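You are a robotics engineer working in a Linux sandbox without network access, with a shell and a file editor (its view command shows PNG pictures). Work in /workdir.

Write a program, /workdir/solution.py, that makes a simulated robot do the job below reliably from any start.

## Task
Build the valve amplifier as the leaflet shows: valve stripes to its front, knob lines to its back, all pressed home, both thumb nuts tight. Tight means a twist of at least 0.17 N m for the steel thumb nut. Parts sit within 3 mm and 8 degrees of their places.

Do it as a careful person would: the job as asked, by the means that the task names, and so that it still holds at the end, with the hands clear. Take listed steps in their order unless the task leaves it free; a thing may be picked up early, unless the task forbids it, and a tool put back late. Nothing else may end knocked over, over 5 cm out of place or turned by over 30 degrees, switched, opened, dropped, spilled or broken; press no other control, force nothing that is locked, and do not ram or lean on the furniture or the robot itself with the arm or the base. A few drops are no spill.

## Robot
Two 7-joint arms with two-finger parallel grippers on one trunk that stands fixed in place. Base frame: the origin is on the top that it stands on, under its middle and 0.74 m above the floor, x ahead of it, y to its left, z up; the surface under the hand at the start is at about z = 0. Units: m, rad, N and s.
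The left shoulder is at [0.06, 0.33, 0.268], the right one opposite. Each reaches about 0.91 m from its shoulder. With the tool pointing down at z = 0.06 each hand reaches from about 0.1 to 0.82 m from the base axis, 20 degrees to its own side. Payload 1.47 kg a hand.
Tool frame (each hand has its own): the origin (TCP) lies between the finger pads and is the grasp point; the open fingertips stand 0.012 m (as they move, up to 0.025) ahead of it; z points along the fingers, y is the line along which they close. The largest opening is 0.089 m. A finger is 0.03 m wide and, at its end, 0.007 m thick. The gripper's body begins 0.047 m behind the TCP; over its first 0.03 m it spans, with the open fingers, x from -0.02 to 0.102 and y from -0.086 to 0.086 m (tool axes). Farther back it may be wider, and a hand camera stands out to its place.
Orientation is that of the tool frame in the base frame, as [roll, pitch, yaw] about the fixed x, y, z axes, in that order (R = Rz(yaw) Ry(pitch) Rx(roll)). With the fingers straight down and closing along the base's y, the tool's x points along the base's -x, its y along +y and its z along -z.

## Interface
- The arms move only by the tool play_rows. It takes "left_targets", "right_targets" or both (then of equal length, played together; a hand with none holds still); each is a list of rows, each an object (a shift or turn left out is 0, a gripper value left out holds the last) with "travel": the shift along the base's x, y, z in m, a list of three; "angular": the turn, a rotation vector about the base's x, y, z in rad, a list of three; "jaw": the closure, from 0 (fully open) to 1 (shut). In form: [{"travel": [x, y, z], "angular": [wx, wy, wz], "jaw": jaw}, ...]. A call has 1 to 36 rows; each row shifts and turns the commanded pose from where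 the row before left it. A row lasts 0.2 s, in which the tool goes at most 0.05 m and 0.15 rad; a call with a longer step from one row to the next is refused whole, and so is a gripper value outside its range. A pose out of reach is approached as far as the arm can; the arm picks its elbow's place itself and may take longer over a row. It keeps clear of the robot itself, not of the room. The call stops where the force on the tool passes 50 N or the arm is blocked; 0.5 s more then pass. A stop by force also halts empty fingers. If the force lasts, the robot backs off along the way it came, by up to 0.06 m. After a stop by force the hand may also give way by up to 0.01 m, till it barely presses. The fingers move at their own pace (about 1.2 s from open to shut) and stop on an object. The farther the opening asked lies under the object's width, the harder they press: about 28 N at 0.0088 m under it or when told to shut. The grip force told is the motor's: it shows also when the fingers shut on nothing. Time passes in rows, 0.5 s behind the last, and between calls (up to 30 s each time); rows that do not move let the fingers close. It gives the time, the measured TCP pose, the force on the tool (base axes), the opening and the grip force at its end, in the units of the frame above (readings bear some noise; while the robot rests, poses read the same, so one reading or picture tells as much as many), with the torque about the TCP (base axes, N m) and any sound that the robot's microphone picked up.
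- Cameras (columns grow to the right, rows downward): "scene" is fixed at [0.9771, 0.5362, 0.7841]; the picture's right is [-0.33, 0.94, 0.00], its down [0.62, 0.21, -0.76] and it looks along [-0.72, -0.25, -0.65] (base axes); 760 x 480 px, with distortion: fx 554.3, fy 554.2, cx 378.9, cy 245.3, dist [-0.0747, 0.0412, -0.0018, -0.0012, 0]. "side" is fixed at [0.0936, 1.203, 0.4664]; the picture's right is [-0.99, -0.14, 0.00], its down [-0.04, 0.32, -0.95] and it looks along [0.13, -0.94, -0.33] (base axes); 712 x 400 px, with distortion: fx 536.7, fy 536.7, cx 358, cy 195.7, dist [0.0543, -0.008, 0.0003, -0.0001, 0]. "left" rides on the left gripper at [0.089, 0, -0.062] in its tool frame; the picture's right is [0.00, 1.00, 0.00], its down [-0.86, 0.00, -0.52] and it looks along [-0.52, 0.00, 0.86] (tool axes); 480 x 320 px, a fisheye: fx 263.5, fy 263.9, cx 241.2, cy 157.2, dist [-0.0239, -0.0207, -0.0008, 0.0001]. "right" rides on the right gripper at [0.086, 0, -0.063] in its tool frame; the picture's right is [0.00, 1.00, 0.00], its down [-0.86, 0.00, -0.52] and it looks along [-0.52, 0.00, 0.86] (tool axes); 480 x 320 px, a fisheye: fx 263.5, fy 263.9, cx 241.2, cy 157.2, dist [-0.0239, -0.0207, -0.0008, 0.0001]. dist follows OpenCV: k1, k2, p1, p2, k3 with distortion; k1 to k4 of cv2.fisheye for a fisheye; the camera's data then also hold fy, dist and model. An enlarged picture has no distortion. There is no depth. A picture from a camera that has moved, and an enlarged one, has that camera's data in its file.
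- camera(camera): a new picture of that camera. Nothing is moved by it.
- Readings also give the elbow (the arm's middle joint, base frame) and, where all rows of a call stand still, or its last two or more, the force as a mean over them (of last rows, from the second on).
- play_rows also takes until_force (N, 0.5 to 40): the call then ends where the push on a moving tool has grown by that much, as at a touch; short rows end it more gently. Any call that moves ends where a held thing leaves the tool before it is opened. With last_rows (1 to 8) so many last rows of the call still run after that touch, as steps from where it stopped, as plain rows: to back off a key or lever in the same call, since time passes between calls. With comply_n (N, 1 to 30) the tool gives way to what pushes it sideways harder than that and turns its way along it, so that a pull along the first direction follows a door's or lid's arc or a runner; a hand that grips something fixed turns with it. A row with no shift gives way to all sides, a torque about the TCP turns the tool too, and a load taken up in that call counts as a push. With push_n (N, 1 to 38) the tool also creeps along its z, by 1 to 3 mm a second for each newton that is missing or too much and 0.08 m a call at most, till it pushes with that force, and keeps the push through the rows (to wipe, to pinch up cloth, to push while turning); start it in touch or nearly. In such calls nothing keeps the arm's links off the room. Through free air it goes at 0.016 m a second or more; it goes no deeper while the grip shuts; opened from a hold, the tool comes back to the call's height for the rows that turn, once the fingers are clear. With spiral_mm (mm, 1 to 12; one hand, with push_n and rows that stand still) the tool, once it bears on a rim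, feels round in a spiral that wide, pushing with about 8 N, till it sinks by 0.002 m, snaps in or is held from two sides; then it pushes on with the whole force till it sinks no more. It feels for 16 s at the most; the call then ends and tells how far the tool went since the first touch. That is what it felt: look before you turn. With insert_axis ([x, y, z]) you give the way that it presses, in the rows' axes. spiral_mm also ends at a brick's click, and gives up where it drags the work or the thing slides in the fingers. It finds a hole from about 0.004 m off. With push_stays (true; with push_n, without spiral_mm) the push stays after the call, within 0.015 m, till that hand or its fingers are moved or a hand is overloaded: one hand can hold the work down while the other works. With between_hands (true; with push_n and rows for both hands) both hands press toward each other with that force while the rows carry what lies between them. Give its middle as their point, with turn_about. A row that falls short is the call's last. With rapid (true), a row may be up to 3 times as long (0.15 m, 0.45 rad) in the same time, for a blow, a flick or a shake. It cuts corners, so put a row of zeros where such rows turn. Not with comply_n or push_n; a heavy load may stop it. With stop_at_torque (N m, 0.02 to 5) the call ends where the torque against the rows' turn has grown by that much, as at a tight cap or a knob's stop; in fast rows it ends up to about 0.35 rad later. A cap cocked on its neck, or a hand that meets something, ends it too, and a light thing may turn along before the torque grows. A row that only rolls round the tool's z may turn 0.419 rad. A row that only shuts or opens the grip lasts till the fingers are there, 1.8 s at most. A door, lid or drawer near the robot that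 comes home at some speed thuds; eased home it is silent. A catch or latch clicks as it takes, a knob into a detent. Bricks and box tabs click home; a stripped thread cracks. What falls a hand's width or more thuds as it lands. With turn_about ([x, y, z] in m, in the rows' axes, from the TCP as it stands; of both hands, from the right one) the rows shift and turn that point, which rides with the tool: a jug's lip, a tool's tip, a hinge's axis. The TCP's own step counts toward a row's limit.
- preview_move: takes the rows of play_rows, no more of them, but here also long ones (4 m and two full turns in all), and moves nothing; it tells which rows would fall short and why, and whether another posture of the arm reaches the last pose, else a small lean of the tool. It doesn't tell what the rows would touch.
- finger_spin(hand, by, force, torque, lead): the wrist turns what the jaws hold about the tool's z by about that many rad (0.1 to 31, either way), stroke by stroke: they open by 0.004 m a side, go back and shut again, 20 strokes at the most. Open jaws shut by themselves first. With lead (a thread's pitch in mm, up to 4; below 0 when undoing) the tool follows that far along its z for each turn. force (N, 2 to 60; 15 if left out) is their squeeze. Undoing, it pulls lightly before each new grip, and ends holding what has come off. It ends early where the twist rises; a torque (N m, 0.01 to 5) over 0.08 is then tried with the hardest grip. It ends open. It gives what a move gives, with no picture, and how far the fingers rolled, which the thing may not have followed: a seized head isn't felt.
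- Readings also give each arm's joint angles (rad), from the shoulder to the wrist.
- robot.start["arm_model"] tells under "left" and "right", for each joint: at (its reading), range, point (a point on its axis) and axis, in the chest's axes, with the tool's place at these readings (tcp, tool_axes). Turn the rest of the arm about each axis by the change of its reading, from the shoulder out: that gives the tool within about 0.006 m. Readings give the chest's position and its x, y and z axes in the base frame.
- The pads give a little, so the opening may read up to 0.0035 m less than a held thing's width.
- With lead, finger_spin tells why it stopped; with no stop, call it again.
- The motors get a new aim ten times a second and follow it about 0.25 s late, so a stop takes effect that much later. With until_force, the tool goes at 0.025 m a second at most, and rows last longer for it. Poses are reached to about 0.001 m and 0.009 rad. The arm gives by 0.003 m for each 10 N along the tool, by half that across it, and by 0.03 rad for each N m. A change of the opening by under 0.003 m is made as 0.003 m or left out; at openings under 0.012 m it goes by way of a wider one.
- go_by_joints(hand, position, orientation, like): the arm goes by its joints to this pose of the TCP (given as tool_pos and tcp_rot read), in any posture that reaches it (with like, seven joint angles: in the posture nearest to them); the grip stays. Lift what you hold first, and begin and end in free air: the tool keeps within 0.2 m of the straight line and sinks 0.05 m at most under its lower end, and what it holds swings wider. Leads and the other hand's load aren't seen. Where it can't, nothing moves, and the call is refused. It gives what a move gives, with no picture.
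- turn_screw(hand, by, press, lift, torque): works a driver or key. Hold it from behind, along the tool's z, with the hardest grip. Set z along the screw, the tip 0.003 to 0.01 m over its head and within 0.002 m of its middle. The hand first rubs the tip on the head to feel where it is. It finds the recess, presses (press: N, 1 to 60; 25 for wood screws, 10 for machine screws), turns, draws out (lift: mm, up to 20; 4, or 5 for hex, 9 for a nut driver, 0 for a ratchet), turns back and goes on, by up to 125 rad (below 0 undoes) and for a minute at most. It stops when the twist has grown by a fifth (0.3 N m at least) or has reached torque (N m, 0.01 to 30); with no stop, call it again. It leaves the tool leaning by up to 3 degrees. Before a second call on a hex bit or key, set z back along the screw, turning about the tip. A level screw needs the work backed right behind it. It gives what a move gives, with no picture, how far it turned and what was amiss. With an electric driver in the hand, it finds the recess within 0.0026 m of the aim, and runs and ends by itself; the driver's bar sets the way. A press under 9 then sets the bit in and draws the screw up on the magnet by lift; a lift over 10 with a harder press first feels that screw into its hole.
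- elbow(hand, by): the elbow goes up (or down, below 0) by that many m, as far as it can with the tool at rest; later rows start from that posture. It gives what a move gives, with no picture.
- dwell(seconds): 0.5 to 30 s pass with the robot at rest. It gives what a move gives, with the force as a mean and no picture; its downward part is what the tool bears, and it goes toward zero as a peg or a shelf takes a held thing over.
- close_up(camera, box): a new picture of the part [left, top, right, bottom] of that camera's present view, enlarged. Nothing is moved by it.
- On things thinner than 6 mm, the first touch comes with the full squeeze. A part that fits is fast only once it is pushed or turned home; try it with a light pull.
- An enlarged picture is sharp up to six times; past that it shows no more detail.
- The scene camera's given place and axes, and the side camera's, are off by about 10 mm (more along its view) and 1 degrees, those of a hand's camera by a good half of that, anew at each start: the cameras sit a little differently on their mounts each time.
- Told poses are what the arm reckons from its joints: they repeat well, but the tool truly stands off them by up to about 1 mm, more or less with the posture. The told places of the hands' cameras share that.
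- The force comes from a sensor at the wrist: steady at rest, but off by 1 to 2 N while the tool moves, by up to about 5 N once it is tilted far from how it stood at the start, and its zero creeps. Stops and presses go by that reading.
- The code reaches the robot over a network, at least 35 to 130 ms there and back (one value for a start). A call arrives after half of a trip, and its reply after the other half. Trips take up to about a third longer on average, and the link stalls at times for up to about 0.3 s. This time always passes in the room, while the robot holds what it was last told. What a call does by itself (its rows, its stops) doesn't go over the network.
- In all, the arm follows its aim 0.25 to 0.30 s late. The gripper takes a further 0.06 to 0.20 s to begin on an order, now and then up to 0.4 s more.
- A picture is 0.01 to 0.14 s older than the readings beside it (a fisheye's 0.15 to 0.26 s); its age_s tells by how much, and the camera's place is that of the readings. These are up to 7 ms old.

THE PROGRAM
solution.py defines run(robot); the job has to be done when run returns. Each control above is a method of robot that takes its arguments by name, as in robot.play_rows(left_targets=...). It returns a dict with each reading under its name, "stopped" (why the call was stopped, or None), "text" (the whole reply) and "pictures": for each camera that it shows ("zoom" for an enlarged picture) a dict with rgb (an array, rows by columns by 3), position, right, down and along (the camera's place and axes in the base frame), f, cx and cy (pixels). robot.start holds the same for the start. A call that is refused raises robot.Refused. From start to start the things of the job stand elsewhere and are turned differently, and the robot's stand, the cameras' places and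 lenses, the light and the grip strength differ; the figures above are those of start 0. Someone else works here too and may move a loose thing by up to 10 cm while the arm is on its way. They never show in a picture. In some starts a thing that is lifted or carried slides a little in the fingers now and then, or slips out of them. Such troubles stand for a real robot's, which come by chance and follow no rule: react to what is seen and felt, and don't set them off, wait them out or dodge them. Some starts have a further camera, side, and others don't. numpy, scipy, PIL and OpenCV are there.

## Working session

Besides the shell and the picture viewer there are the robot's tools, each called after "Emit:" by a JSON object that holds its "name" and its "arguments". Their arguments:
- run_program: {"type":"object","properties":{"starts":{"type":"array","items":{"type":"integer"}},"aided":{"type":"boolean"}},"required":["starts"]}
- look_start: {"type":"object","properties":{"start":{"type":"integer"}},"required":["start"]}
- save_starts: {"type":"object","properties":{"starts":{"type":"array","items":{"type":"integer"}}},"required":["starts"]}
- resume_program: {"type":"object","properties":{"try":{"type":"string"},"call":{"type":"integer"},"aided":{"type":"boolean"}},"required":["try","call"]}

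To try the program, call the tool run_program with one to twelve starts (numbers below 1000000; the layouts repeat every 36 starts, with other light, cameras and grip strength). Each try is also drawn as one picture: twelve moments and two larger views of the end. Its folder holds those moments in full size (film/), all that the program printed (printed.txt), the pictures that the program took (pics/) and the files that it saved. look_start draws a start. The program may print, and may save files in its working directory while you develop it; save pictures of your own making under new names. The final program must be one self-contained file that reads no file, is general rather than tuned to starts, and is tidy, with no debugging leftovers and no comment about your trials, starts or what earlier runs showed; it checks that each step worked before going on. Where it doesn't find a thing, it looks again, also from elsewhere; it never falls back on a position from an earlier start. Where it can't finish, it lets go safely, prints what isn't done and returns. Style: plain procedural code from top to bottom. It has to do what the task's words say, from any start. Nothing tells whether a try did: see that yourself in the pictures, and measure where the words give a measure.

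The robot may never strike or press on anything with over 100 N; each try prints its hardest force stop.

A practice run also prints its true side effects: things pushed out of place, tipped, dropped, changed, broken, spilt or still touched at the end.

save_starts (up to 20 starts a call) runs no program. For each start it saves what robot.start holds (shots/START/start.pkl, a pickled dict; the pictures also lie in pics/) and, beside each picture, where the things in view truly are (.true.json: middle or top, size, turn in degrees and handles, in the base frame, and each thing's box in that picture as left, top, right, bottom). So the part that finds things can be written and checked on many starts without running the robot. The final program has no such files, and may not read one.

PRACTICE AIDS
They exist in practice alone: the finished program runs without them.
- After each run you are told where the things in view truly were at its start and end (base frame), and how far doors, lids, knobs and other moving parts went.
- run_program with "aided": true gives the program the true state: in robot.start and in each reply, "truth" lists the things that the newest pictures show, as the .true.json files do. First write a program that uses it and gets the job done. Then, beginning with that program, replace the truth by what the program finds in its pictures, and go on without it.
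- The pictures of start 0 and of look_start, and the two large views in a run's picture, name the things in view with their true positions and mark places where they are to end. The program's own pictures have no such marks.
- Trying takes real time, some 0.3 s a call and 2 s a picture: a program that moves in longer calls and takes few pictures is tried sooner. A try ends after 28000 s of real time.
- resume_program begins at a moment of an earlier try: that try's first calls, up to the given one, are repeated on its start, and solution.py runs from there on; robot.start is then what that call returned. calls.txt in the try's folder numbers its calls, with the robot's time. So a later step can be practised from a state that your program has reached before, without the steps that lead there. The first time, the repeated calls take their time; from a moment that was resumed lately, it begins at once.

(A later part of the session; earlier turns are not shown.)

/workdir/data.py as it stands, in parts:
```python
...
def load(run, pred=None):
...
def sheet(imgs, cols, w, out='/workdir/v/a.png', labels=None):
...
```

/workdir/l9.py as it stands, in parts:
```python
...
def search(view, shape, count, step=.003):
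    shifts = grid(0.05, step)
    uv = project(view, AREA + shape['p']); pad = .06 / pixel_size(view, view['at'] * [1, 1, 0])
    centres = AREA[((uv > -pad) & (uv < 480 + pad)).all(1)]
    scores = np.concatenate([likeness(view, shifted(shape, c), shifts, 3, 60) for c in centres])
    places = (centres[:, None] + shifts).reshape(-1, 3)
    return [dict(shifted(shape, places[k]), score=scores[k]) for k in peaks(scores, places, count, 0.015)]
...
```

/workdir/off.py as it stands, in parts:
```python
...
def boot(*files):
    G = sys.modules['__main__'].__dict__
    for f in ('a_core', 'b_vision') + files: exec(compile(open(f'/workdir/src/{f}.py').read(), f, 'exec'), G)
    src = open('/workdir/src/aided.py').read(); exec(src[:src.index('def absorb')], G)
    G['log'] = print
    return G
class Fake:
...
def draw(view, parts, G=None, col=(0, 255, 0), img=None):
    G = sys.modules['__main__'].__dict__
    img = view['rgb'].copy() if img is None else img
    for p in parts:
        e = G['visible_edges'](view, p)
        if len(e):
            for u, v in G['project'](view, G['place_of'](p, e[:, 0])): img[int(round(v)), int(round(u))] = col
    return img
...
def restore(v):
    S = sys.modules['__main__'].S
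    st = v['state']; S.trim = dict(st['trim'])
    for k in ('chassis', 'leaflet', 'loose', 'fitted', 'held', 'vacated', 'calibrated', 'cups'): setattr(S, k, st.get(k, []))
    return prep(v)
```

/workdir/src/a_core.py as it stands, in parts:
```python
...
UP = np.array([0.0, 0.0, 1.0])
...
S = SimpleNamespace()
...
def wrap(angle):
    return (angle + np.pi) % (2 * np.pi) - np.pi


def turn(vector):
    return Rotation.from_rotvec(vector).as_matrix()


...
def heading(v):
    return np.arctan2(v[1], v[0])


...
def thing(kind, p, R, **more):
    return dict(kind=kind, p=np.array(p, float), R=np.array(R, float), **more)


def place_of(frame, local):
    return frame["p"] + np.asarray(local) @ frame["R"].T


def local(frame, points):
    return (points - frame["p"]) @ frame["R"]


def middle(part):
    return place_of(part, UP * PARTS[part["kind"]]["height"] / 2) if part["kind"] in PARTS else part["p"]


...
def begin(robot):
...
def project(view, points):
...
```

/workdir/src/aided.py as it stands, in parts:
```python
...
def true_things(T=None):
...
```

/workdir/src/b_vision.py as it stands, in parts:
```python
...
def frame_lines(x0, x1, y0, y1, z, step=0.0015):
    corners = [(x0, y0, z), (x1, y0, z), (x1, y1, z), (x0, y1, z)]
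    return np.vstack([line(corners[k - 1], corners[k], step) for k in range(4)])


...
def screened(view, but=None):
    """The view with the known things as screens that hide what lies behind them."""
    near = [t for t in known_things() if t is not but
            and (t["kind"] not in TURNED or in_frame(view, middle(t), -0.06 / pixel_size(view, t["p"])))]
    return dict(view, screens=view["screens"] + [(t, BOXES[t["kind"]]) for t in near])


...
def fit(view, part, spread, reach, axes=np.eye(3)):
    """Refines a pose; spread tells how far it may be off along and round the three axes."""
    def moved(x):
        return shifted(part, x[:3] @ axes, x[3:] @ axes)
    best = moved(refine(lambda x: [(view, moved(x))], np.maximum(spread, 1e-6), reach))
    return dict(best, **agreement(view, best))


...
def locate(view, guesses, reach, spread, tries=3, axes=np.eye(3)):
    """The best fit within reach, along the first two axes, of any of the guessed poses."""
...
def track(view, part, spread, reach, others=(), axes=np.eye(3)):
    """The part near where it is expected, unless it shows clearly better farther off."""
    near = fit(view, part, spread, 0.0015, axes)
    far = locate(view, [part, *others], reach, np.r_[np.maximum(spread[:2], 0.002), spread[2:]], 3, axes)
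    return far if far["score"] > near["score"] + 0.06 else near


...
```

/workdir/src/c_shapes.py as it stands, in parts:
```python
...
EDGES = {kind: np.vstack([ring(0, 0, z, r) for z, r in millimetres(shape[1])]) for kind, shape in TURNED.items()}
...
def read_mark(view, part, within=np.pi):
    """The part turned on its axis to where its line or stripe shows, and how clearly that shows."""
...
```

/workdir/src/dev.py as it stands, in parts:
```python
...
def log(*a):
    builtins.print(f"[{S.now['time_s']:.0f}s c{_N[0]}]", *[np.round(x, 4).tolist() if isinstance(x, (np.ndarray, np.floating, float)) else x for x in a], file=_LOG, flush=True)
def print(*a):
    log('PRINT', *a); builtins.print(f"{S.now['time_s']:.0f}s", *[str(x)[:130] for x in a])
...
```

View /workdir/v/a.png

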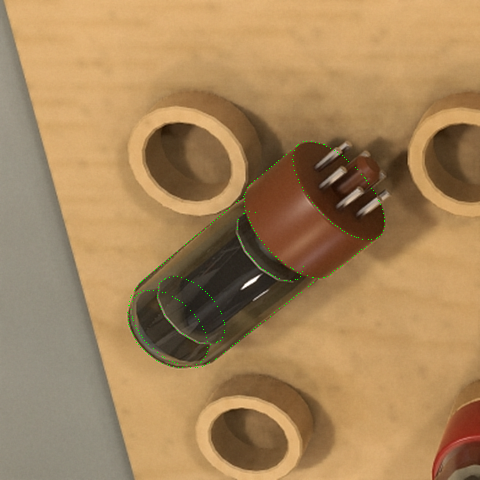

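```bash
cd /workdir && sed -n '60,128p' runs/022_start162/log.txt | cut -c1-260; grep -h "SEAT knob" runs/02[12]_*/log.txt | awk '{print $(NF-9),$(NF-8),$(NF-7),$NF}' | head -0; python - <<'EOF'
import glob,re
for f in sorted(glob.glob('/workdir/runs/0[12]*_start*/log.txt')):
    out=[]
    for l in open(f):
        m=re.search(r'SEAT (knob|short|tall|fat) .*ERR .* yaw (\S+) truetilt.*skew (\S+)',l)
        if m: out.append('%s%.1f(%.1f)'%(m[1][0],float(m[3])-float(m[2]),float(m[2])))
    if out: print(f[14:27],' '.join(out))
EOF
```

```text
[156s c85]   grasp 2.7246 left [10.0, 10.0] -0.12
[162s c86]  . pick_upright/travel l [0.2928, -0.0315, 0.0793] F [0.2, -0.5, 0.0] w 0.0415 q3,7 0.126 1.033 
[162s c87] RECOGNISE knob  0.70 [0.291, -0.032, 0.015] -> knob sc 0.61/0.53 at [0.2902, -0.0293, 0.0167] yaw -90 tilt 0 ERR [-0.8, -0.3, -1.3] yaw 38.3 truetilt 0
[162s c87] EXAMINE knob sc 0.65/0.58 at [0.2913, -0.0291, 0.018] yaw -90 tilt 1 ERR [0.3, -0.1, -0.0] yaw 38.3 truetilt 0
[162s c87]   mark 1.36 yaw -129.3
[162s c87]   grasp 2.8278 left [-29.0, 10.0] -0.12
[166s c88]  . take/travel l [0.2926, -0.0302, 0.0825] F [0.3, -0.2, 0.2] w 0.0415 q3,7 0.182 0.435 
[169s c89]  . take/feel_along l [0.2928, -0.0301, 0.0379] F [0.6, -0.4, 0.0] w 0.0415 q3,7 0.129 0.431 
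[171s c90]  . take/set_fingers l [0.2929, -0.0302, 0.0381] F [0.3, 0.0, -0.1] w 0.0218 q3,7 0.129 0.431 
[172s c91]  . take/rise l [0.293, -0.03, 0.0478] F [0.2, 0.0, -0.1] w 0.0218 q3,7 0.131 0.431 
[173s c92]  . take/rise l [0.2932, -0.0299, 0.0559] F [0.3, -0.3, 0.3] w 0.0218 q3,7 0.133 0.429 
[178s c93]  . lower_onto/travel l [0.2215, 0.3144, 0.1165] F [0.2, -0.4, 0.2] w 0.0218 q3,7 -0.328 0.461 
[178s c94]   mark 0.88 yaw -88.9
[178s c94] LOAD knob sc 0.00/0.00 at [0.2186, 0.3136, 0.096] yaw -89 tilt 1 ERR [-0.4, -0.4, -1.0] yaw 0.1 truetilt 0 in tool [0.6034, 0.2707, 29.6361]
[178s c95] CHASSIS chassis sc 0.78/0.15 at [0.2831, 0.2098, -0.0] yaw -90 tilt 0 ERR [1.1, -0.2, -0.0] yaw 0.3 truetilt 0
[180s c96]  . fit_load/lower_onto l [0.2232, 0.3154, 0.1006] F [0.3, -0.4, -0.1] w 0.0218 q3,7 -0.349 0.443 
[181s c97]  . lower_onto/feel_along l [0.2234, 0.3151, 0.0936] F [-0.1, -0.2, -0.1] w 0.0218 q3,7 -0.356 0.442  TOUCH; 
[181s c98]   mark 0.88 yaw -88.7
[181s c98] LOAD knob sc 0.00/0.00 at [0.2203, 0.3142, 0.0728] yaw -89 tilt 1 ERR [-0.7, -0.8, -1.2] yaw 1.3 truetilt 1 in tool [0.51, 0.3593, 29.9293]
[185s c99]  . sinks_to/feel_along l [0.2232, 0.3152, 0.0849] F [-0.7, -0.8, 1.5] w 0.0218 q3,7 -0.363 0.438  TOUCH; 
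[185s c100]   mark 0.92 yaw -89.0
[185s c100] LOAD knob sc 0.00/0.00 at [0.22, 0.3141, 0.064] yaw -89 tilt 1 ERR [-1.0, -0.9, -1.0] yaw 1.0 truetilt 1 in tool [0.4002, 0.5437, 30.0713]
[187s c101]  . fit_load/press_home l [0.2233, 0.3155, 0.0832] F [-12.0, -1.2, 24.7] w 0.0218 q3,7 -0.367 0.438 heard: snap
[189s c102]  . let_go/set_fingers l [0.2231, 0.3155, 0.0832] F [0.2, -0.4, -0.2] w 0.0309 q3,7 -0.365 0.438 
[190s c103]  . inspect_seat/rise l [0.223, 0.3157, 0.1142] F [0.2, -0.5, -0.2] w 0.0309 q3,7 -0.328 0.435 
[191s c104]  . inspect_seat/rest l [0.2231, 0.3158, 0.1141] F [0.3, -0.4, 0.1] w 0.0309 q3,7 -0.328 0.435 
[191s c105] CHASSIS chassis sc 0.76/0.15 at [0.2831, 0.2098, -0.0] yaw -90 tilt 0 ERR [1.1, -0.2, -0.0] yaw 0.3 truetilt 0
[191s c106]   mark 1.42 yaw -90.7
[191s c106] SEAT knob sc 0.77/0.72 at [0.2206, 0.3146, 0.0638] yaw -91 tilt 1 ERR [0.6, -0.4, -0.2] yaw -0.7 truetilt 0 MISS [-0.1, -0.1, -0.2] skew -1.0
[191s c106] DONE GAIN knob snap
[191s c106]   grasp 2.4063 left [-40.0, -40.0] -0.12
[196s c107]  . pick_upright/travel l [0.2138, -0.0335, 0.0825] F [0.3, -0.1, 0.4] w 0.0415 q3,7 0.148 0.412 
[196s c108] RECOGNISE knob  0.68 [0.212, -0.032, 0.017] -> knob sc 0.69/0.61 at [0.2101, -0.0305, 0.016] yaw -90 tilt 0 ERR [-0.9, 1.5, -2.0] yaw -31.7 truetilt 0
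[196s c108] EXAMINE knob sc 0.70/0.62 at [0.2114, -0.0315, 0.018] yaw -90 tilt 2 ERR [0.4, 0.5, -0.0] yaw -31.7 truetilt 0
[196s c108]   mark 0.90 yaw -61.0
[196s c108]   grasp 2.5519 left [-31.0, -60.0] -0.12
[199s c109]  . take/travel l [0.2132, -0.0329, 0.0829] F [0.5, -0.3, 0.0] w 0.0415 q3,7 0.145 0.539 
[202s c110]  . take/feel_along l [0.2141, -0.0326, 0.0384] F [0.2, -0.4, 0.1] w 0.0415 q3,7 0.147 0.541 
[204s c111]  . take/set_fingers l [0.2142, -0.0326, 0.0385] F [0.5, -0.5, 0.4] w 0.0221 q3,7 0.147 0.541 
[205s c112]  . take/rise l [0.2142, -0.0334, 0.0484] F [0.4, -0.2, -0.3] w 0.0221 q3,7 0.15 0.541 
[206s c113]  . take/rise l [0.2141, -0.033, 0.0574] F [0.4, -0.1, -0.4] w 0.0221 q3,7 0.152 0.539 
[210s c114]  . lower_onto/travel l [0.2224, 0.2588, 0.1173] F [0.6, -0.1, 0.1] w 0.0221 q3,7 -0.286 -0.311 
[210s c115]   mark 0.96 yaw -88.4
[210s c115] LOAD knob sc 0.00/0.00 at [0.2207, 0.2615, 0.0963] yaw -88 tilt 1 ERR [-0.3, 0.5, -0.7] yaw -2.4 truetilt 0 in tool [0.568, 0.0504, 30.1504]
[210s c116] CHASSIS chassis sc 0.80/0.17 at [0.2827, 0.2097, -0.0] yaw -90 tilt 0 ERR [0.7, -0.3, -0.0] yaw 0.3 truetilt 0
[212s c117]  . fit_load/lower_onto l [0.2218, 0.2586, 0.1018] F [0.6, -0.5, 0.0] w 0.0221 q3,7 -0.297 -0.321 
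[214s c118]  . lower_onto/feel_along l [0.2225, 0.2584, 0.0944] F [0.2, 0.1, -0.1] w 0.0221 q3,7 -0.304 -0.321  TOUCH; 
[214s c119]   mark 0.95 yaw -90.4
[214s c119] LOAD knob sc 0.00/0.00 at [0.2205, 0.2617, 0.0734] yaw -90 tilt 0 ERR [-0.5, 0.7, -0.6] yaw -3.4 truetilt 1 in tool [0.1041, 0.0596, 30.2865]
[216s c120]  . sinks_to/feel_along l [0.2227, 0.2583, 0.0947] F [0.3, -0.1, 0.7] w 0.0221 q3,7 -0.304 -0.321  TOUCH; 
[220s c121]  . lower_onto/sinks_to l [0.222, 0.2587, 0.0857] F [-0.1, 0.0, 1.7] w 0.0221 q3,7 -0.307 -0.321 the left went: [-0.0008, 0.0004, -0.0089]  it sank and bears again, or is held from two sides; 
[220s c122]   mark 0.79 yaw -93.0
[220s c122] LOAD knob sc 0.00/0.00 at [0.22, 0.2617, 0.0646] yaw -93 tilt 0 ERR [0.0, 0.7, -1.4] yaw -6.0 truetilt 3 in tool [0.2013, 0.2023, 30.2855]
[221s c123]  . press_home/straighten l [0.222, 0.2589, 0.0857] F [0.4, 0.3, -0.1] w 0.0221 q3,7 -0.304 -0.283 
[223s c124]  . fit_load/press_home l [0.2224, 0.2585, 0.0829] F [-10.7, 4.9, 24.4] w 0.0221 q3,7 -0.304 -0.279 heard: snap
[224s c125]  . let_go/set_fingers l [0.2223, 0.2585, 0.0828] F [0.4, -0.3, 0.0] w 0.0313 q3,7 -0.302 -0.279 
[226s c126]  . inspect_seat/rise l [0.2223, 0.2585, 0.1152] F [0.4, 0.0, 0.0] w 0.0313 q3,7 -0.269 -0.288 
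[227s c127]  . inspect_seat/rest l [0.2223, 0.2584, 0.1154] F [0.2, -0.2, 0.1] w 0.0313 q3,7 -0.269 -0.288 
[227s c128] CHASSIS chassis sc 0.78/0.16 at [0.2825, 0.2093, -0.0] yaw -90 tilt 0 ERR [0.5, -0.7, -0.0] yaw 0.2 truetilt 0
[227s c129]   mark 1.61 yaw -81.7
[227s c129] SEAT knob sc 0.73/0.58 at [0.2203, 0.261, 0.064] yaw -82 tilt 1 ERR [0.3, -1.0, 0.0] yaw 2.3 truetilt 0 MISS [-0.1, -0.0, 0.0] skew 8.0
[228s c130]  . correct_mark/travel l [0.2222, 0.2591, 0.1291] F [0.6, -0.2, 0.1] w 0.0313 q3,7 -0.26 -0.295 
[232s c131]  . correct_mark/feel_along l [0.2219, 0.2596, 0.0842] F [0.4, -0.1, -0.2] w 0.0313 q3,7 -0.293 -0.29 
[233s c132]  . correct_mark/set_fingers l [0.222, 0.2596, 0.0843] F [0.3, -0.5, 0.0] w 0.0221 q3,7 -0.293 -0.29 
[236s c133]  . fit_load/correct_mark l [0.2215, 0.2594, 0.0842] F [0.6, -0.8, -0.4] w 0.0218 q3,7 -0.302 -0.391 
[237s c134]  . correct_mark/set_fingers l [0.2215, 0.2594, 0.0842] F [0.7, -0.4, 0.3] w 0.0309 q3,7 -0.302 -0.391 
[238s c135]  . inspect_seat/rise l [0.2214, 0.2591, 0.1237] F [0.4, -0.2, -0.1] w 0.0309 q3,7 -0.262 -0.403 
[239s c136]  . inspect_seat/rest l [0.2216, 0.2591, 0.1237] F [0.4, -0.5, 0.2] w 0.0309 q3,7 -0.264 -0.403 
[239s c137] CHASSIS chassis sc 0.74/0.13 at [0.2826, 0.2094, -0.0] yaw -90 tilt 0 ERR [0.6, -0.6, -0.0] yaw 0.2 truetilt 0
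017_start72/l k-0.1(-1.2) k-1.1(-1.0) k3.8(0.4) s0.0(-0.0) s0.8(0.1) t-1.1(1.0) t-1.3(0.9) f0.7(-0.2)
017_start74/l k-1.1(-2.1) k2.8(0.5) k1.9(0.5) s-0.2(0.2) s1.8(0.5) t-1.1(0.1) t-1.3(0.5) f1.8(-3.5)
017_start75/l k1.0(-0.7) k-1.9(-0.2) k-2.0(0.4) s-0.8(0.6)
017_start77/l k-3.0(-1.3) k-0.1(-1.4) k-2.0(-0.5)
017_start78/l k0.2(-0.6) k-1.8(-0.5)
017_start88/l k-3.2(-0.6) k0.8(0.4) k0.8(0.8) s-0.1(0.3) s0.8(0.7) t-1.1(0.8)
021_start106/ k0.2(-1.3) k2.3(-0.3) k3.2(0.9) s2.1(0.4) s0.1(0.5) t-0.8(0.8) t-0.8(0.8) t-0.8(-0.4) t0.1(-0.4) f0.1(-0.3)
021_start113/ k3.4(0.4) k3.5(0.7) k2.4(-0.4) s0.8(-0.8) s0.7(-0.7) s0.7(-0.4) s1.7(-1.1) t0.8(-0.9) t-0.2(-0.2) f-0.2(-0.5)
021_start114/ k-1.7(-0.8) k-2.6(-1.3) k-1.5(-1.9) s0.4(-0.4) s0.4(-0.4) s0.4(0.7) s-0.7(0.7) t-0.6(0.1) t-0.7(-0.2) f0.4(0.0)
021_start124/ k-3.0(-1.7) k2.9(1.0) k2.9(-0.2) s-0.1(0.1) s0.2(-0.2) s0.0(0.3) s0.8(0.4) t-1.1(0.7)
021_start82/l k2.7(1.9) k2.7(1.5) k3.8(0.3) s0.7(-0.3) s0.7(0.7) t0.7(-0.1) t-1.3(0.6) f-0.3(-0.4)
021_start85/l k-0.3(-1.5) k1.6(1.4) k2.7(0.3) s1.8(0.1) s0.6(1.0) t-0.3(0.6) t-0.4(0.2) f-0.4(0.2)
021_start91/l k-0.7(-1.4) k3.3(1.5) k2.3(1.2) s0.4(-0.9) s2.2(0.7) t-0.7(1.0) t-1.7(-0.2) f-0.6(0.8)
021_start93/l k0.3(-0.4) k1.3(1.4) k1.4(0.5) s0.3(-0.3) s0.3(-0.3) s0.4(0.9) s0.4(0.5) t-0.6(0.1) t-0.6(0.2) f0.4(0.1)
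021_start96/l k-2.8(-2.2) k-1.8(-0.7) k-3.7(-1.2) s-0.6(0.4) s1.4(-1.7) t-0.7(0.4) t0.3(-0.6) f-0.7(1.6)
021_start98/l k-2.5(-0.7) k-3.5(-0.7) k-4.4(0.0) s-1.3(1.2) s-0.5(0.9) t-1.4(1.8) t-2.6(1.2) f-0.5(0.9)
022_start132/ k-0.8(-1.9) k2.3(2.2) k-0.6(-0.7) s-0.7(0.6) s0.2(0.8) t-0.7(0.3)
022_start147/ k0.5(-0.5) k2.5(-0.4) k-1.3(-1.3) s0.6(0.4) s3.6(-3.6) s3.5(-0.6) t0.5(-0.0) t0.5(-1.3) f0.4(-0.8)
022_start152/ k-1.2(-0.6) k-0.1(0.9) k0.9(-1.5) s1.8(-0.3) s0.8(-0.1) t-0.1(0.1) t-0.1(-0.8) f-0.1(0.5)
022_start153/ k-2.7(-1.1) k1.3(1.7) k-2.7(-1.3) s0.4(0.5) s0.3(1.2) t-0.7(0.4) t-0.7(0.3) f-0.6(0.9)
022_start155/ k-3.4(-1.2) k-3.4(-0.0) k0.7(0.0) s-1.1(0.4) s1.6(0.1)
022_start156/ k0.6(-1.6) k2.6(1.3) k0.6(-0.8) s0.6(-0.8) s0.6(0.3) t-1.3(0.5) t-1.4(-0.0) f0.6(-0.2)
022_start158/ k-0.4(-1.3) k2.6(1.6) k-2.3(-1.3) s-0.5(0.0) s0.5(0.2) t-1.5(0.3) t-1.5(-1.0) f0.5(-0.2)
022_start159/ k0.3(-0.0) k-2.6(-1.4) k0.5(-1.0) s1.3(-1.3) s1.2(-1.2) s1.3(0.7) s1.3(0.6) t-0.7(1.0) t-0.7(0.9) f0.3(-1.3)
022_start160/ k4.2(0.7) k-0.7(-2.1) k3.3(-0.5) s1.2(-1.2) s1.3(-1.3) s1.4(0.6) s0.2(1.1) t-0.7(0.5)
022_start161/ k0.4(-0.1) k1.4(1.4) k-1.6(0.8) s-0.5(0.5) s-0.5(0.5) s-0.6(1.3) s0.4(-0.5) t-1.7(1.3) t-1.7(1.0) f0.3(0.6)
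022_start162/ k-0.3(-0.7) k5.7(2.3) k5.8(1.6) k5.9(1.7) k5.9(1.8) k5.8(1.8) k-4.2(-0.2) s-0.2(0.0) s0.7(0.8) t-1.2(0.8) t-1.2(0.4) f-0.3(0.2)
022_start164/ k0.6(-1.4) k3.9(-0.3) k-0.2(-2.0) s-1.3(-1.4) s0.6(-0.5) t0.8(1.0) t0.7(-1.5) f-1.3(1.0)
```

```bash
cd /workdir && cat data.py | head -40; cat src/b_vision.py
```

```text
import pickle, glob, cv2, numpy as np
def load(run, pred=None):
    out = []
    with open(f'/workdir/runs/{run}/pics.pkl', 'rb') as f:
        while True:
            try: d = pickle.load(f)
            except Exception: break
            if pred is None or pred(d):
                d['rgb'] = cv2.imdecode(d['rgb'], 1); d['run'] = run; out.append(d)
    return out
def start(run): return pickle.load(open(f'/workdir/runs/{run}/start.pkl', 'rb'))
def sheet(imgs, cols, w, out='/workdir/v/a.png', labels=None):
    T = []
    for i, im in enumerate(imgs):
        im = cv2.resize(im, (w, int(round(w * im.shape[0] / im.shape[1]))), interpolation=cv2.INTER_AREA if im.shape[1] > w else cv2.INTER_CUBIC)
        if labels is not None:
            im = im.copy()
            for j, l in enumerate(str(labels[i]).split('\n')):
                cv2.putText(im, l, (2, 11 + 12 * j), 0, .38, (0, 0, 0), 3); cv2.putText(im, l, (2, 11 + 12 * j), 0, .38, (255, 255, 0), 1)
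        T.append(im)
    h = max(t.shape[0] for t in T); rows = (len(T) + cols - 1) // cols
    M = np.zeros((rows * h, cols * w, 3), np.uint8)
    for i, t in enumerate(T): M[i // cols * h:i // cols * h + t.shape[0], i % cols * w:i % cols * w + w] = t
    cv2.imwrite(out, M[..., ::-1])


# ---------------------------------------------------------------- outlines
# An outline is an array of short strokes, each a point on an edge and a second one just along it.

def strokes(points, directions):
    return np.stack([points, points + 1e-4 * unit(directions)], -2)


def ring(x, y, z, radius, step=0.0008):
    angles = np.linspace(0, 2 * np.pi, max(10, int(2 * np.pi * radius / step)), endpoint=False)
    out = np.c_[np.cos(angles), np.sin(angles), 0 * angles]
    return strokes(np.array([x, y, z]) + radius * out, np.cross(UP, out))


def line(a, b, step=0.0015):
    a, b = np.array(a), np.array(b)
    count = int(np.linalg.norm(b - a) / step) + 1
    return strokes(a + np.outer((np.arange(count) + 0.5) / count, b - a), b - a)


def frame_lines(x0, x1, y0, y1, z, step=0.0015):
    corners = [(x0, y0, z), (x1, y0, z), (x1, y1, z), (x0, y1, z)]
    return np.vstack([line(corners[k - 1], corners[k], step) for k in range(4)])


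def lathe(profile):
    """Points and normals on a grid over a turned surface, given as (z, r) from the foot up."""
    corners = np.array(profile)
    rows = []
    for a, b in zip(corners[:-1], corners[1:]):
        normal = unit(np.array([a[1] - b[1], b[0] - a[0]]))
        rows += [np.r_[point, normal] for point in np.linspace(a, b, int(np.linalg.norm(b - a) / 0.001) + 2)]
    z, r, up, out = np.array(rows).T[..., None, None]
    angles = np.linspace(0, 2 * np.pi, 72, endpoint=False)
    radial = np.c_[np.cos(angles), np.sin(angles), 0 * angles]
    return r * radial + z * UP, out * radial + up * UP


def silhouette(surface, eye):
    points, normals = surface
    facing = ((eye - points) * normals).sum(-1)
    found = []
    for axis in (0, 1):
        beyond = np.roll(facing, -1, axis)
        crossing = facing * beyond < 0
        crossing[-1] &= axis == 1
        share = (facing[crossing] / (facing - beyond)[crossing])[:, None]
        p, n = (v[crossing] + share * (np.roll(v, -1, axis)[crossing] - v[crossing]) for v in surface)
        found.append(strokes(p, np.cross(n, eye - p)))
    return np.vstack(found)


def outline(kind, eye):
    """The edges of a thing that show from a point, in the thing's own frame."""
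    edges = EDGES[kind]
    if kind not in PROFILES:
        return edges
    edges = np.vstack([edges] + [silhouette(surface, eye) for surface in SURFACES[kind]])
    edges = edges[np.hypot(edges[:, 0, 0], edges[:, 0, 1]) > 0.002]
    ray = edges[:, :1] + unit(eye - edges[:, :1]) * np.array([1, 2, 4, 7, 11, 16, 22, 29, 36, 43, 50])[:, None] * 1e-3
    z, r = np.array(PROFILES[kind]).T
    inside = np.hypot(ray[..., 0], ray[..., 1]) < np.interp(ray[..., 2], z, r, 0, 0) - 0.0003
    return edges[~inside.any(1)]


def in_frame(view, points, border=3):
    uv = project(view, points)
    return ((uv > border) & (uv < np.array(view["rgb"].shape[1::-1]) - 1 - border)).all(-1)


def hidden(view, points):
    """Which points lie behind the view's screens, each a frame with boxes in it."""
    mask = np.zeros(len(points), bool)
    for frame, boxes in view["screens"]:
        start = local(frame, points)
        ray = local(frame, view["at"]) - start + 1e-9
        for low, high in boxes:
            a, b = (low - start) / ray, (high - start) / ray
            mask |= np.maximum(np.minimum(a, b).max(1), 0) < np.minimum(np.maximum(a, b).min(1), 1)
    return mask


def screened(view, but=None):
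    """The view with the known things as screens that hide what lies behind them."""
    near = [t for t in known_things() if t is not but
            and (t["kind"] not in TURNED or in_frame(view, middle(t), -0.06 / pixel_size(view, t["p"])))]
    return dict(view, screens=view["screens"] + [(t, BOXES[t["kind"]]) for t in near])


def thinned(view, part, spacing):
    """The part's outline with a stroke every few pixels, in no order."""
    edges = outline(part["kind"], local(part, view["at"]))
    edges = edges[np.random.default_rng(0).permutation(len(edges))]
    cells = (project(view, place_of(part, edges[:, 0])) // spacing) @ [1, 10000]
    return edges[np.sort(np.unique(cells, return_index=True)[1])]


def visible_edges(view, part):
    edges = thinned(view, part, 4.0)
    edges = edges[in_frame(view, place_of(part, edges[:, 0]))]
    return edges[~hidden(view, place_of(part, edges[:, 0]))]


# ---------------------------------------------------------------- fitting outlines to pictures

UNSEEN = dict(score=0.0, proof=0.0, evidence=0.0)


def edge_field(view):
    """For each pixel the doubled direction across its edge, as long as the edge is clear (0 to 1)."""
    cache = view["cache"]
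    if "field" not in cache:
        image = cv2.GaussianBlur(view["rgb"].astype(np.float32), (0, 0), 1.0)
        gx, gy = cv2.Sobel(image, -1, 1, 0) / 8, cv2.Sobel(image, -1, 0, 1) / 8
        doubled = np.dstack([(gx * gx - gy * gy).sum(2), (2 * gx * gy).sum(2)])
        doubled = cv2.GaussianBlur(doubled, (0, 0), 0.6)
        energy = np.linalg.norm(doubled, axis=2)
        slope = np.sqrt(energy)
        ridge = np.maximum(slope - 0.8 * cv2.GaussianBlur(slope, (0, 0), 3), 0)
        floor = 1.2 * np.quantile(slope, 0.3) + 0.004 * image.mean(2)
        clarity = ridge / (cv2.dilate(ridge, np.ones((3, 3))) + floor)
        cache["field"] = doubled * (clarity / (energy + 1e-9))[..., None]
    return cache["field"]


def pixels_at(image, uv):
    uv = uv.astype(np.float32)
    return cv2.remap(image, uv[..., 0], uv[..., 1], cv2.INTER_LINEAR, borderMode=cv2.BORDER_REPLICATE)


def in_picture(view, part, edges):
    """Where strokes fall in a picture, and the directions across them."""
    uv = project(view, place_of(part, edges))
    along = unit(uv[:, 1] - uv[:, 0])
    return uv[:, 0], np.c_[-along[:, 1], along[:, 0]]


def responses(view, uv, across, offsets):
    """How clearly an edge runs the way of each stroke, at offsets across it."""
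    field = pixels_at(edge_field(view), uv[:, None] + offsets[:, None] * across[:, None])
    doubled = np.c_[across[:, 0] ** 2 - across[:, 1] ** 2, 2 * across[:, 0] * across[:, 1]]
    return np.maximum(3 * (field * doubled[:, None]).sum(2) - 2 * np.linalg.norm(field, axis=2), 0)


def pixel_size(view, p):
    return np.linalg.norm(p - view["at"]) / view["f"]


def refine(scene, spread, reach):
    """Finds the parameters that draw outlines onto edges; scene(x) lists the (view, thing) pairs."""
    spread = np.array(spread, float)
    x = np.zeros(len(spread))
    for round_ in range(12):
        pairs = scene(x * spread)
        nudged = [scene((x + 1e-3 * e) * spread) for e in np.eye(len(x))]
        if round_ % 4 == 0:
            outlines = [visible_edges(view, part) for view, part in pairs]
        normal, pull = np.eye(len(x)), -x
        for k, ((view, part), edges) in enumerate(zip(pairs, outlines)):
            if len(edges) < 8:
                continue
            uv, across = in_picture(view, part, edges)
            width = np.clip(reach * 0.75 ** round_ / pixel_size(view, part["p"]), 1.3, 20)
            offsets = np.arange(-int(2.5 * width), int(2.5 * width) + 1.0)
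            votes = responses(view, uv, across, offsets) ** 2 * np.exp(-0.5 * (offsets / width) ** 2)
            total = votes.sum(1) + 1e-6
            weight = total / (total + 0.4) / (1.5 * width) ** 2
            slopes = np.array([((project(n[k][0], place_of(n[k][1], edges[:, 0])) - uv) * across).sum(1)
                               for n in nudged]) / 1e-3
            normal += (slopes * weight) @ slopes.T
            pull += (slopes * weight) @ (votes @ offsets / total) * 1.3
        x = x + np.linalg.solve(normal, pull)
    return x * spread


def agreement(view, part):
    """How the picture bears the outline out: on average (score), in its weakest direction (proof) and in sum."""
    edges = visible_edges(view, part)
    if len(edges) < 20:
        return UNSEEN
    uv, across = in_picture(view, part, edges)
    slack = max(1.0, 0.0003 / pixel_size(view, part["p"]))
    borne = responses(view, uv, across, np.linspace(-slack, slack, 5)).max(1)
    weights = np.array([(across @ compass(a)[:2]) ** 6 for a in np.arange(6) * np.pi / 6])
    in_view = min(1.0, len(edges) / len(thinned(view, part, 4.0)) / 0.7)
    proof = in_view * (weights @ borne / (weights.sum(1) + 1)).min()
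    return dict(score=borne.mean(), proof=proof, evidence=(borne - 0.2).sum())


def shifted(part, shift, rotation=(0, 0, 0)):
    """The part moved, and turned about its middle."""
    R = turn(rotation)
    pivot = middle(part)
    return dict(part, p=pivot + R @ (part["p"] - pivot) + shift, R=R @ part["R"])


def likeness_maps(view, slack):
    """For eight directions: how much more than others it has an edge within slack pixels."""
    cache = view["cache"]
    if slack not in cache:
        field = cv2.GaussianBlur(edge_field(view), (0, 0), 0.8)
        length = np.linalg.norm(field, axis=2)
        disc = cv2.getStructuringElement(cv2.MORPH_ELLIPSE, (2 * slack + 1, 2 * slack + 1))
        maps = np.array([cv2.dilate(np.maximum(2 * field @ compass(a)[:2].astype(np.float32) - length, 0), disc)
                         for a in np.arange(8) * np.pi / 4])
        maps = np.array([cv2.GaussianBlur(m, (0, 0), 0.6 * slack) for m in maps - maps.mean(0)])
        maps[:, [0, -1]] = maps[:, :, [0, -1]] = 0
        cache[slack] = maps
    return cache[slack]


def sheen_maps(view):
    """For eight directions: where something grey shades across it, as a metal tube does."""
    cache = view["cache"]
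    if "sheen" not in cache:
        image = cv2.GaussianBlur(view["rgb"].astype(np.float32), (0, 0), 1.5) + 4
        grey = np.log(image.mean(2))
        gx, gy = cv2.Sobel(grey, -1, 1, 0) / 8, cv2.Sobel(grey, -1, 0, 1) / 8
        neutral = image.min(2) > 0.58 * image.max(2)
        field = np.dstack([gx * gx - gy * gy, 2 * gx * gy]) / (gx * gx + gy * gy + 0.015 ** 2)[..., None]
        maps = np.array([np.where(neutral, field @ compass(a)[:2].astype(np.float32), -0.5)
                         for a in np.arange(8) * np.pi / 4], np.float32)
        maps[:, [0, -1]] = maps[:, :, [0, -1]] = 0
        cache["sheen"] = maps
    return cache["sheen"]


def standout_maps(view):
    """Where the colour differs from that of the wider surroundings; the same for all directions."""
    cache = view["cache"]
    if "standout" not in cache:
        small = cv2.medianBlur(cv2.resize(view["rgb"], None, fx=0.25, fy=0.25, interpolation=cv2.INTER_AREA), 31)
        ground = cv2.resize(small, view["rgb"].shape[1::-1]).astype(np.float32)
        ratio = np.log((cv2.GaussianBlur(view["rgb"].astype(np.float32), (0, 0), 1.5) + 10) / (ground + 10))
        cache["standout"] = np.tile(np.tanh(3 * np.ptp(ratio, axis=2) + 1.5 * abs(ratio.mean(2))) ** 2, (8, 1, 1))
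    return cache["standout"]


def lightness_maps(view):
    """Where the picture is lighter (up to 1) or darker (down to -1) than close by; the same for all directions."""
    cache = view["cache"]
    if "lightness" not in cache:
        grey = np.log(view["rgb"].mean(2, np.float32) + 8)
        contrast = np.tanh(3 * (cv2.GaussianBlur(grey, (0, 0), 3) - cv2.GaussianBlur(grey, (0, 0), 14)))
        cache["lightness"] = np.tile(np.pad(contrast[1:-1, 1:-1], 1), (8, 1, 1))
    return cache["lightness"]


def novelty_maps(view):
    """Where the table looks different from an earlier picture taken from the same place."""
    cache = view["cache"]
    if "novelty" not in cache:
        earlier = retrimmed(view["earlier"], S.trim[view["hand"]])
        corners = grid(0.1, 0.2) + np.r_[view["at"][:2], 0.005]
        warp = cv2.getPerspectiveTransform(*(project(v, corners).astype(np.float32) for v in (earlier, view)))
        before = cv2.warpPerspective(earlier["rgb"], warp, view["rgb"].shape[1::-1], borderMode=cv2.BORDER_REPLICATE)
        now, then = (cv2.GaussianBlur(image.astype(np.float32), (0, 0), 2.0) + 10 for image in (view["rgb"], before))
        change = np.log(now / then)
        change -= np.median(change, (0, 1))
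        cache["novelty"] = np.tile(np.tanh(4 * abs(change).max(2)) ** 2, (8, 1, 1))
    return cache["novelty"]


def likeness(view, part, edges, shifts, maps):
    """How well the part's strokes lie on what the maps show, after each of the shifts."""
    if len(edges) < 12:
        return np.zeros(len(shifts))
    across = in_picture(view, part, edges)[1]
    height, width = maps.shape[1:]
    direction = np.round(heading(across.T) * 8 / np.pi).astype(int) % 8
    uv = project(view, place_of(part, edges[:, 0]).astype(np.float32) + shifts[:, None].astype(np.float32)) + 0.5
    u, v = np.clip(uv[..., 0], 0, width - 1).astype(int), np.clip(uv[..., 1], 0, height - 1).astype(int)
    return maps.take((direction * height + v) * width + u).mean(1)


def grid(reach, step, axes=np.eye(3)[:2]):
    ticks = np.arange(-reach, reach + step / 2, step)
    return np.stack(np.meshgrid(ticks, ticks), -1).reshape(-1, 2) @ axes


def peaks(scores, places, count, gap):
    """The indices of the best scores whose places lie apart."""
    scores, found = np.array(scores), []
    while len(found) < count and scores.max(initial=0) > 0:
        found.append(scores.argmax())
        scores[np.linalg.norm(places - places[found[-1]], axis=1) < gap] = 0
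    return found


def fit(view, part, spread, reach, axes=np.eye(3)):
    """Refines a pose; spread tells how far it may be off along and round the three axes."""
    def moved(x):
        return shifted(part, x[:3] @ axes, x[3:] @ axes)
    best = moved(refine(lambda x: [(view, moved(x))], np.maximum(spread, 1e-6), reach))
    return dict(best, **agreement(view, best))


def triangulated(views, part):
    """The pose that fits several pictures at once."""
    x = refine(lambda x: [(view, shifted(part, x[:3], x[3:])) for view in views], [0.005] * 3 + [0.15] * 3, 0.002)
    return shifted(part, x[:3], x[3:])


def locate(view, guesses, reach, spread, tries=3, axes=np.eye(3)):
    """The best fit within reach, along the first two axes, of any of the guessed poses."""
    step = max(reach / 12, 0.0006)
    shifts = grid(reach, step, axes[:2])
    maps = likeness_maps(view, int(np.clip(round(step / pixel_size(view, guesses[0]["p"])), 2, 8)))
    scores = np.concatenate([likeness(view, guess, visible_edges(view, guess)[:120], shifts, maps) for guess in guesses])
    poses = [(guess, shift) for guess in guesses for shift in shifts]
    places = np.vstack([np.c_[shifts + guess["p"], np.tile(0.02 * guess["R"].ravel(), (len(shifts), 1))]
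                        for guess in guesses])
    fits = [fit(view, shifted(*poses[k]), spread, 1.5 * step, axes) for k in peaks(scores, places, tries, 3 * step)]
    return max(fits, key=lambda part: part["score"], default=dict(guesses[0], **UNSEEN))


def track(view, part, spread, reach, others=(), axes=np.eye(3)):
    """The part near where it is expected, unless it shows clearly better farther off."""
    near = fit(view, part, spread, 0.0015, axes)
    far = locate(view, [part, *others], reach, np.r_[np.maximum(spread[:2], 0.002), spread[2:]], 3, axes)
    return far if far["score"] > near["score"] + 0.06 else near


def retrimmed(view, trim):
    at, axes = trimmed(*view["told"], trim)
    return dict(view, at=at, axes=axes)


def solve_trim(sightings, centre):
    """How the camera truly sits on the hand, and where the chassis stands, from its fits in several views."""
    anchors = np.array([[centre + x, y, z] for x in (-0.05, 0.05) for y, z in ((0.01, SOCKET_TOP), (FRONT_ROW, DECK))])
    spread = np.r_[[0.006] * 3, [0.01] * 3, 0.05, 0.05, 0.0005, 0.1, ([0.0004] * 3 + [0.0015] * 3) * len(sightings)]

    def misfit(scaled):
        x = scaled * spread
        points = place_of(shifted(S.chassis, x[6:9], UP * x[9]), anchors)
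        gaps = [project(retrimmed(view, x[:6] + wobble), points) - project(view, place_of(seen, anchors))
                for (view, seen), wobble in zip(sightings, x[10:].reshape(-1, 6))]
        return np.r_[np.ravel(gaps) / 0.4, scaled]

    x = least_squares(misfit, np.zeros(len(spread))).x * spread
    return x[:6], shifted(S.chassis, x[6:9] * [1, 1, 0], UP * x[9])
```

```bash
cd /workdir && cat > k1.py <<'EOF'
# gather knob pictures (in hand, loose, seated) with fitted pose and true yaw
from off import *
import glob,os
boot('c_shapes','d_find','e_work')
out=[]
for d in sorted(glob.glob('runs/02[12]_start*')):
    run=os.path.basename(d)
    if not os.path.exists(d+'/pics.pkl'): continue
    begin(Fake(run))
    V=load(run,lambda d:d['call']<260 and d['stack'] and d['stack'][-1] in('inspect_load','examine','inspect_seat') and len(d['state']['fitted'])<3 and d['truth'])
    for v in V:
        v=restore(v); where=v['stack'][-1]; h=v['hand']
        tk=[t for t in true_things(v['truth']) if t['kind']=='knob']
        if not tk: continue
        if where=='inspect_load':
            ld=S.held[h]
            if not ld or ld['kind']!='knob': continue
            exp=thing('knob',v['tool']['p']+v['tool']['R']@ld['p'],v['tool']['R']@ld['R'])
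            R=v['tool']['R']
            seen=track(v,exp,[.0012,.0002,.0002,.002,.002,.15*.018+.003],.02,[],R.T[[0,2,1]])
        else:
            c=min(tk,key=lambda t:np.linalg.norm(project(v,middle(t))-240))
            if np.linalg.norm(project(v,middle(c))-240)>120: continue
            seen=locate(screened(v,None) if 0 else v,[thing('knob',c['p'],np.eye(3))],.004,[.002,.002,.002,.02,.02,.01])
        t=min(tk,key=lambda t:np.linalg.norm(middle(t)-middle(seen)))
        if np.linalg.norm(middle(t)-middle(seen))>.005 or seen['score']<.3: continue
        ty=heading(t['R'][:,0])
        seen=dict(seen,R=turn(UP*wrap(ty-heading(seen['R'][:,0])))@seen['R'])
        v['cache']={}; v.pop('state')
        out.append((v,seen,where,t['tilt']))
    print(run,len(out),flush=True)
pickle.dump(out,open('k1.pkl','wb'))
EOF
OMP_NUM_THREADS=1 python k1.py | tail -1
cat > k2.py <<'EOF'
from off import *
boot('c_shapes','d_find','e_work')
D=pickle.load(open('k1.pkl','rb'))
rows=[]
for v,seen,where,tilt in D:
    m,c=read_mark(v,seen,.5)
    if c<.42: continue
    e=np.degrees(wrap(heading(m['R'][:,0])-heading(seen['R'][:,0])))
    a=heading(local(seen,v['at']))
    rows.append((where,a,e,c,tilt))
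for w in('inspect_load','examine','inspect_seat'):
    r=np.array([x[1:] for x in rows if x[0]==w]); A=np.c_[np.ones(len(r)),np.cos(r[:,0]),np.sin(r[:,0])]
    k=np.linalg.lstsq(A,r[:,1],rcond=None)[0]
    print(w,len(r),'rms',r[:,1].std().round(2),'max',abs(r[:,1]).max().round(1),'fit',k.round(2),'res',(r[:,1]-A@k).std().round(2),abs(r[:,1]-A@k).max().round(1))
L=[d for d in D if d[2]=='inspect_load'][::17][:12]
ims=[]
for v,seen,_,_ in L:
    im=draw(v,[seen]); u,w=project(v,place_of(seen,[0,0,.014])).astype(int); ims.append(im[max(w-130,0):w+130,max(u-130,0):u+130])
sheet(ims,4,300)
EOF
python k2.py
```

```text
022_start164 319
inspect_load 180 rms 1.94 max 5.1 fit [-0.13 -2.7   0.17] res 1.14 3.3
examine 67 rms 3.04 max 7.4 fit [0.86 0.4  0.46] res 3.01 6.9
inspect_seat 70 rms 2.16 max 5.0 fit [-0.57 -1.4   3.7 ] res 0.75 2.2
```

View /workdir/v/a.png

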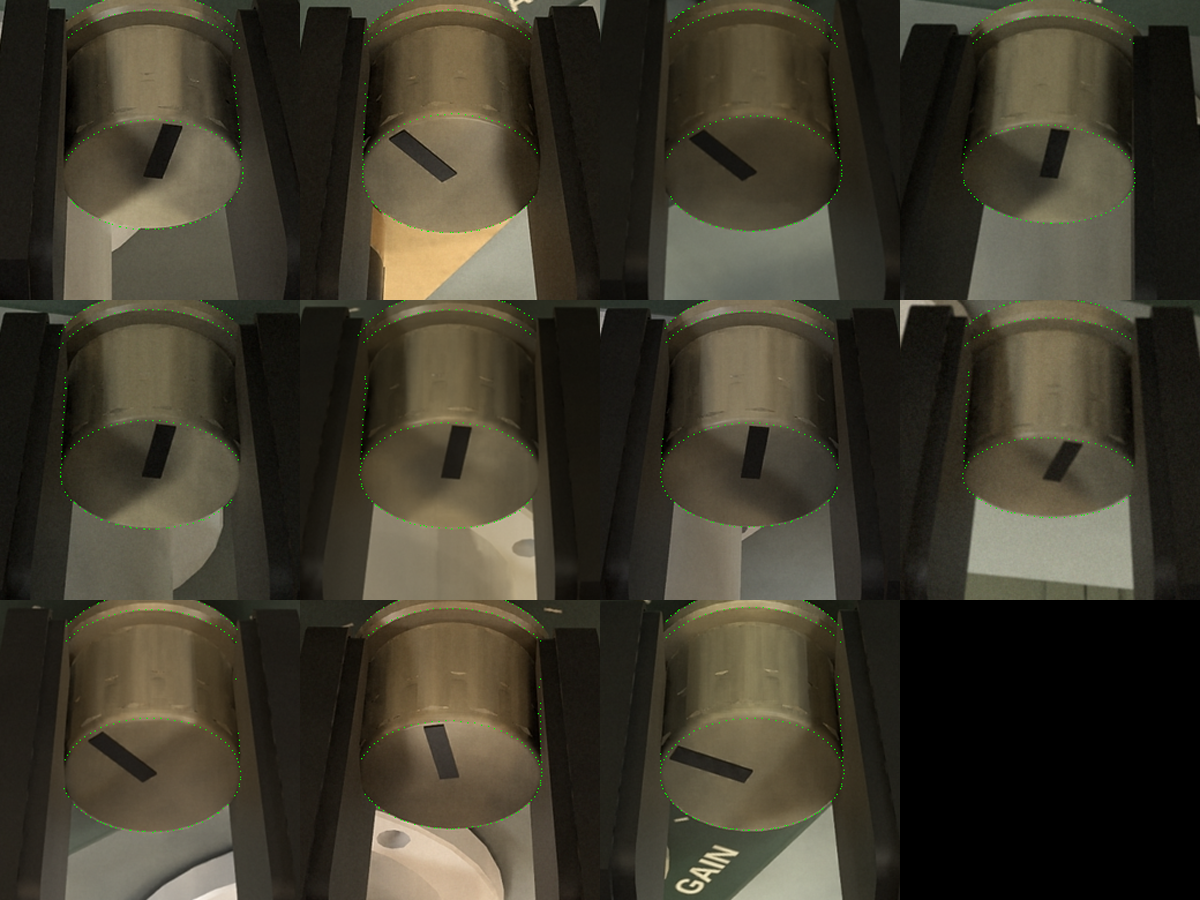

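```bash
cd /workdir && cat > k3.py <<'EOF'
from off import *
boot('c_shapes','d_find','e_work')
D=pickle.load(open('k1.pkl','rb'))
for w_,y0,y1,z,sp in((.0012,0,.0102,.0184,.0005),(.0012,0,.0102,.0184,.001),(.0013,0,.0102,.0184,.001),(.0011,0,.0102,.0184,.001)):
  EDGES['line']=frame_lines(-w_,w_,y0,y1,z,.0002)
  rows=[];ims=[]
  for v,seen,where,tilt in D:
    m,c=read_mark(v,seen,.5)
    if c<.42: continue
    l=fit(v,dict(m,kind='line'),[sp,sp,0,0,0,.1],.0004)
    e=np.degrees(wrap(heading(l['R'][:,0])-heading(seen['R'][:,0])))
    a=heading(local(seen,v['at']))
    rows.append((where,a,e,l['score'],tilt))
    im=draw(v,[l]); u,w=project(v,place_of(seen,[0,0.005,.018])).astype(int); ims.append((abs(e),where,e,l['score'],im[max(w-60,0):w+60,max(u-60,0):u+60]))
  for w in('inspect_load','examine','inspect_seat'):
    r=np.array([x[1:] for x in rows if x[0]==w]); A=np.c_[np.ones(len(r)),np.cos(r[:,0]),np.sin(r[:,0])]
    k=np.linalg.lstsq(A,r[:,1],rcond=None)[0]
    print(w_,sp,w,len(r),'rms',r[:,1].std().round(2),'max',abs(r[:,1]).max().round(1),'fit',k.round(2),'res',(r[:,1]-A@k).std().round(2),abs(r[:,1]-A@k).max().round(1),'score',r[:,2].mean().round(2),r[:,2].min().round(2))
ims.sort(key=lambda t:-t[0]); ims=ims[:10]
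sheet([t[-1] for t in ims],5,220,labels=['%s %.1f %.2f'%t[1:4] for t in ims])
EOF
python k3.py
```

```text
0.0012 0.0005 inspect_load 180 rms 0.82 max 3.0 fit [-0.11 -0.9   0.06] res 0.63 2.2 score 0.77 0.52
0.0012 0.0005 examine 67 rms 0.71 max 2.0 fit [0.2  0.04 0.14] res 0.7 1.8 score 0.79 0.71
0.0012 0.0005 inspect_seat 70 rms 0.78 max 2.2 fit [-0.46 -0.56  1.05] res 0.48 1.3 score 0.78 0.69
0.0012 0.001 inspect_load 180 rms 0.7 max 2.1 fit [-0.06 -0.63  0.02] res 0.6 1.6 score 0.77 0.67
0.0012 0.001 examine 67 rms 0.58 max 1.3 fit [0.16 0.15 0.1 ] res 0.56 1.3 score 0.79 0.72
0.0012 0.001 inspect_seat 70 rms 0.65 max 2.0 fit [-0.46 -0.29  0.82] res 0.47 1.4 score 0.77 0.69
0.0013 0.001 inspect_load 180 rms 0.61 max 2.3 fit [-0.06 -0.53 -0.07] res 0.53 1.8 score 0.76 0.66
0.0013 0.001 examine 67 rms 0.61 max 1.6 fit [0.12 0.11 0.09] res 0.6 1.6 score 0.76 0.68
0.0013 0.001 inspect_seat 70 rms 0.65 max 2.2 fit [-0.47 -0.22  0.86] res 0.48 1.3 score 0.75 0.65
0.0011 0.001 inspect_load 180 rms 0.77 max 2.5 fit [-0.03 -0.69  0.04] res 0.65 2.0 score 0.79 0.66
0.0011 0.001 examine 67 rms 0.6 max 1.6 fit [0.16 0.16 0.1 ] res 0.59 1.6 score 0.8 0.72
0.0011 0.001 inspect_seat 70 rms 0.63 max 2.0 fit [-0.46 -0.35  0.75] res 0.47 1.4 score 0.78 0.69
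```

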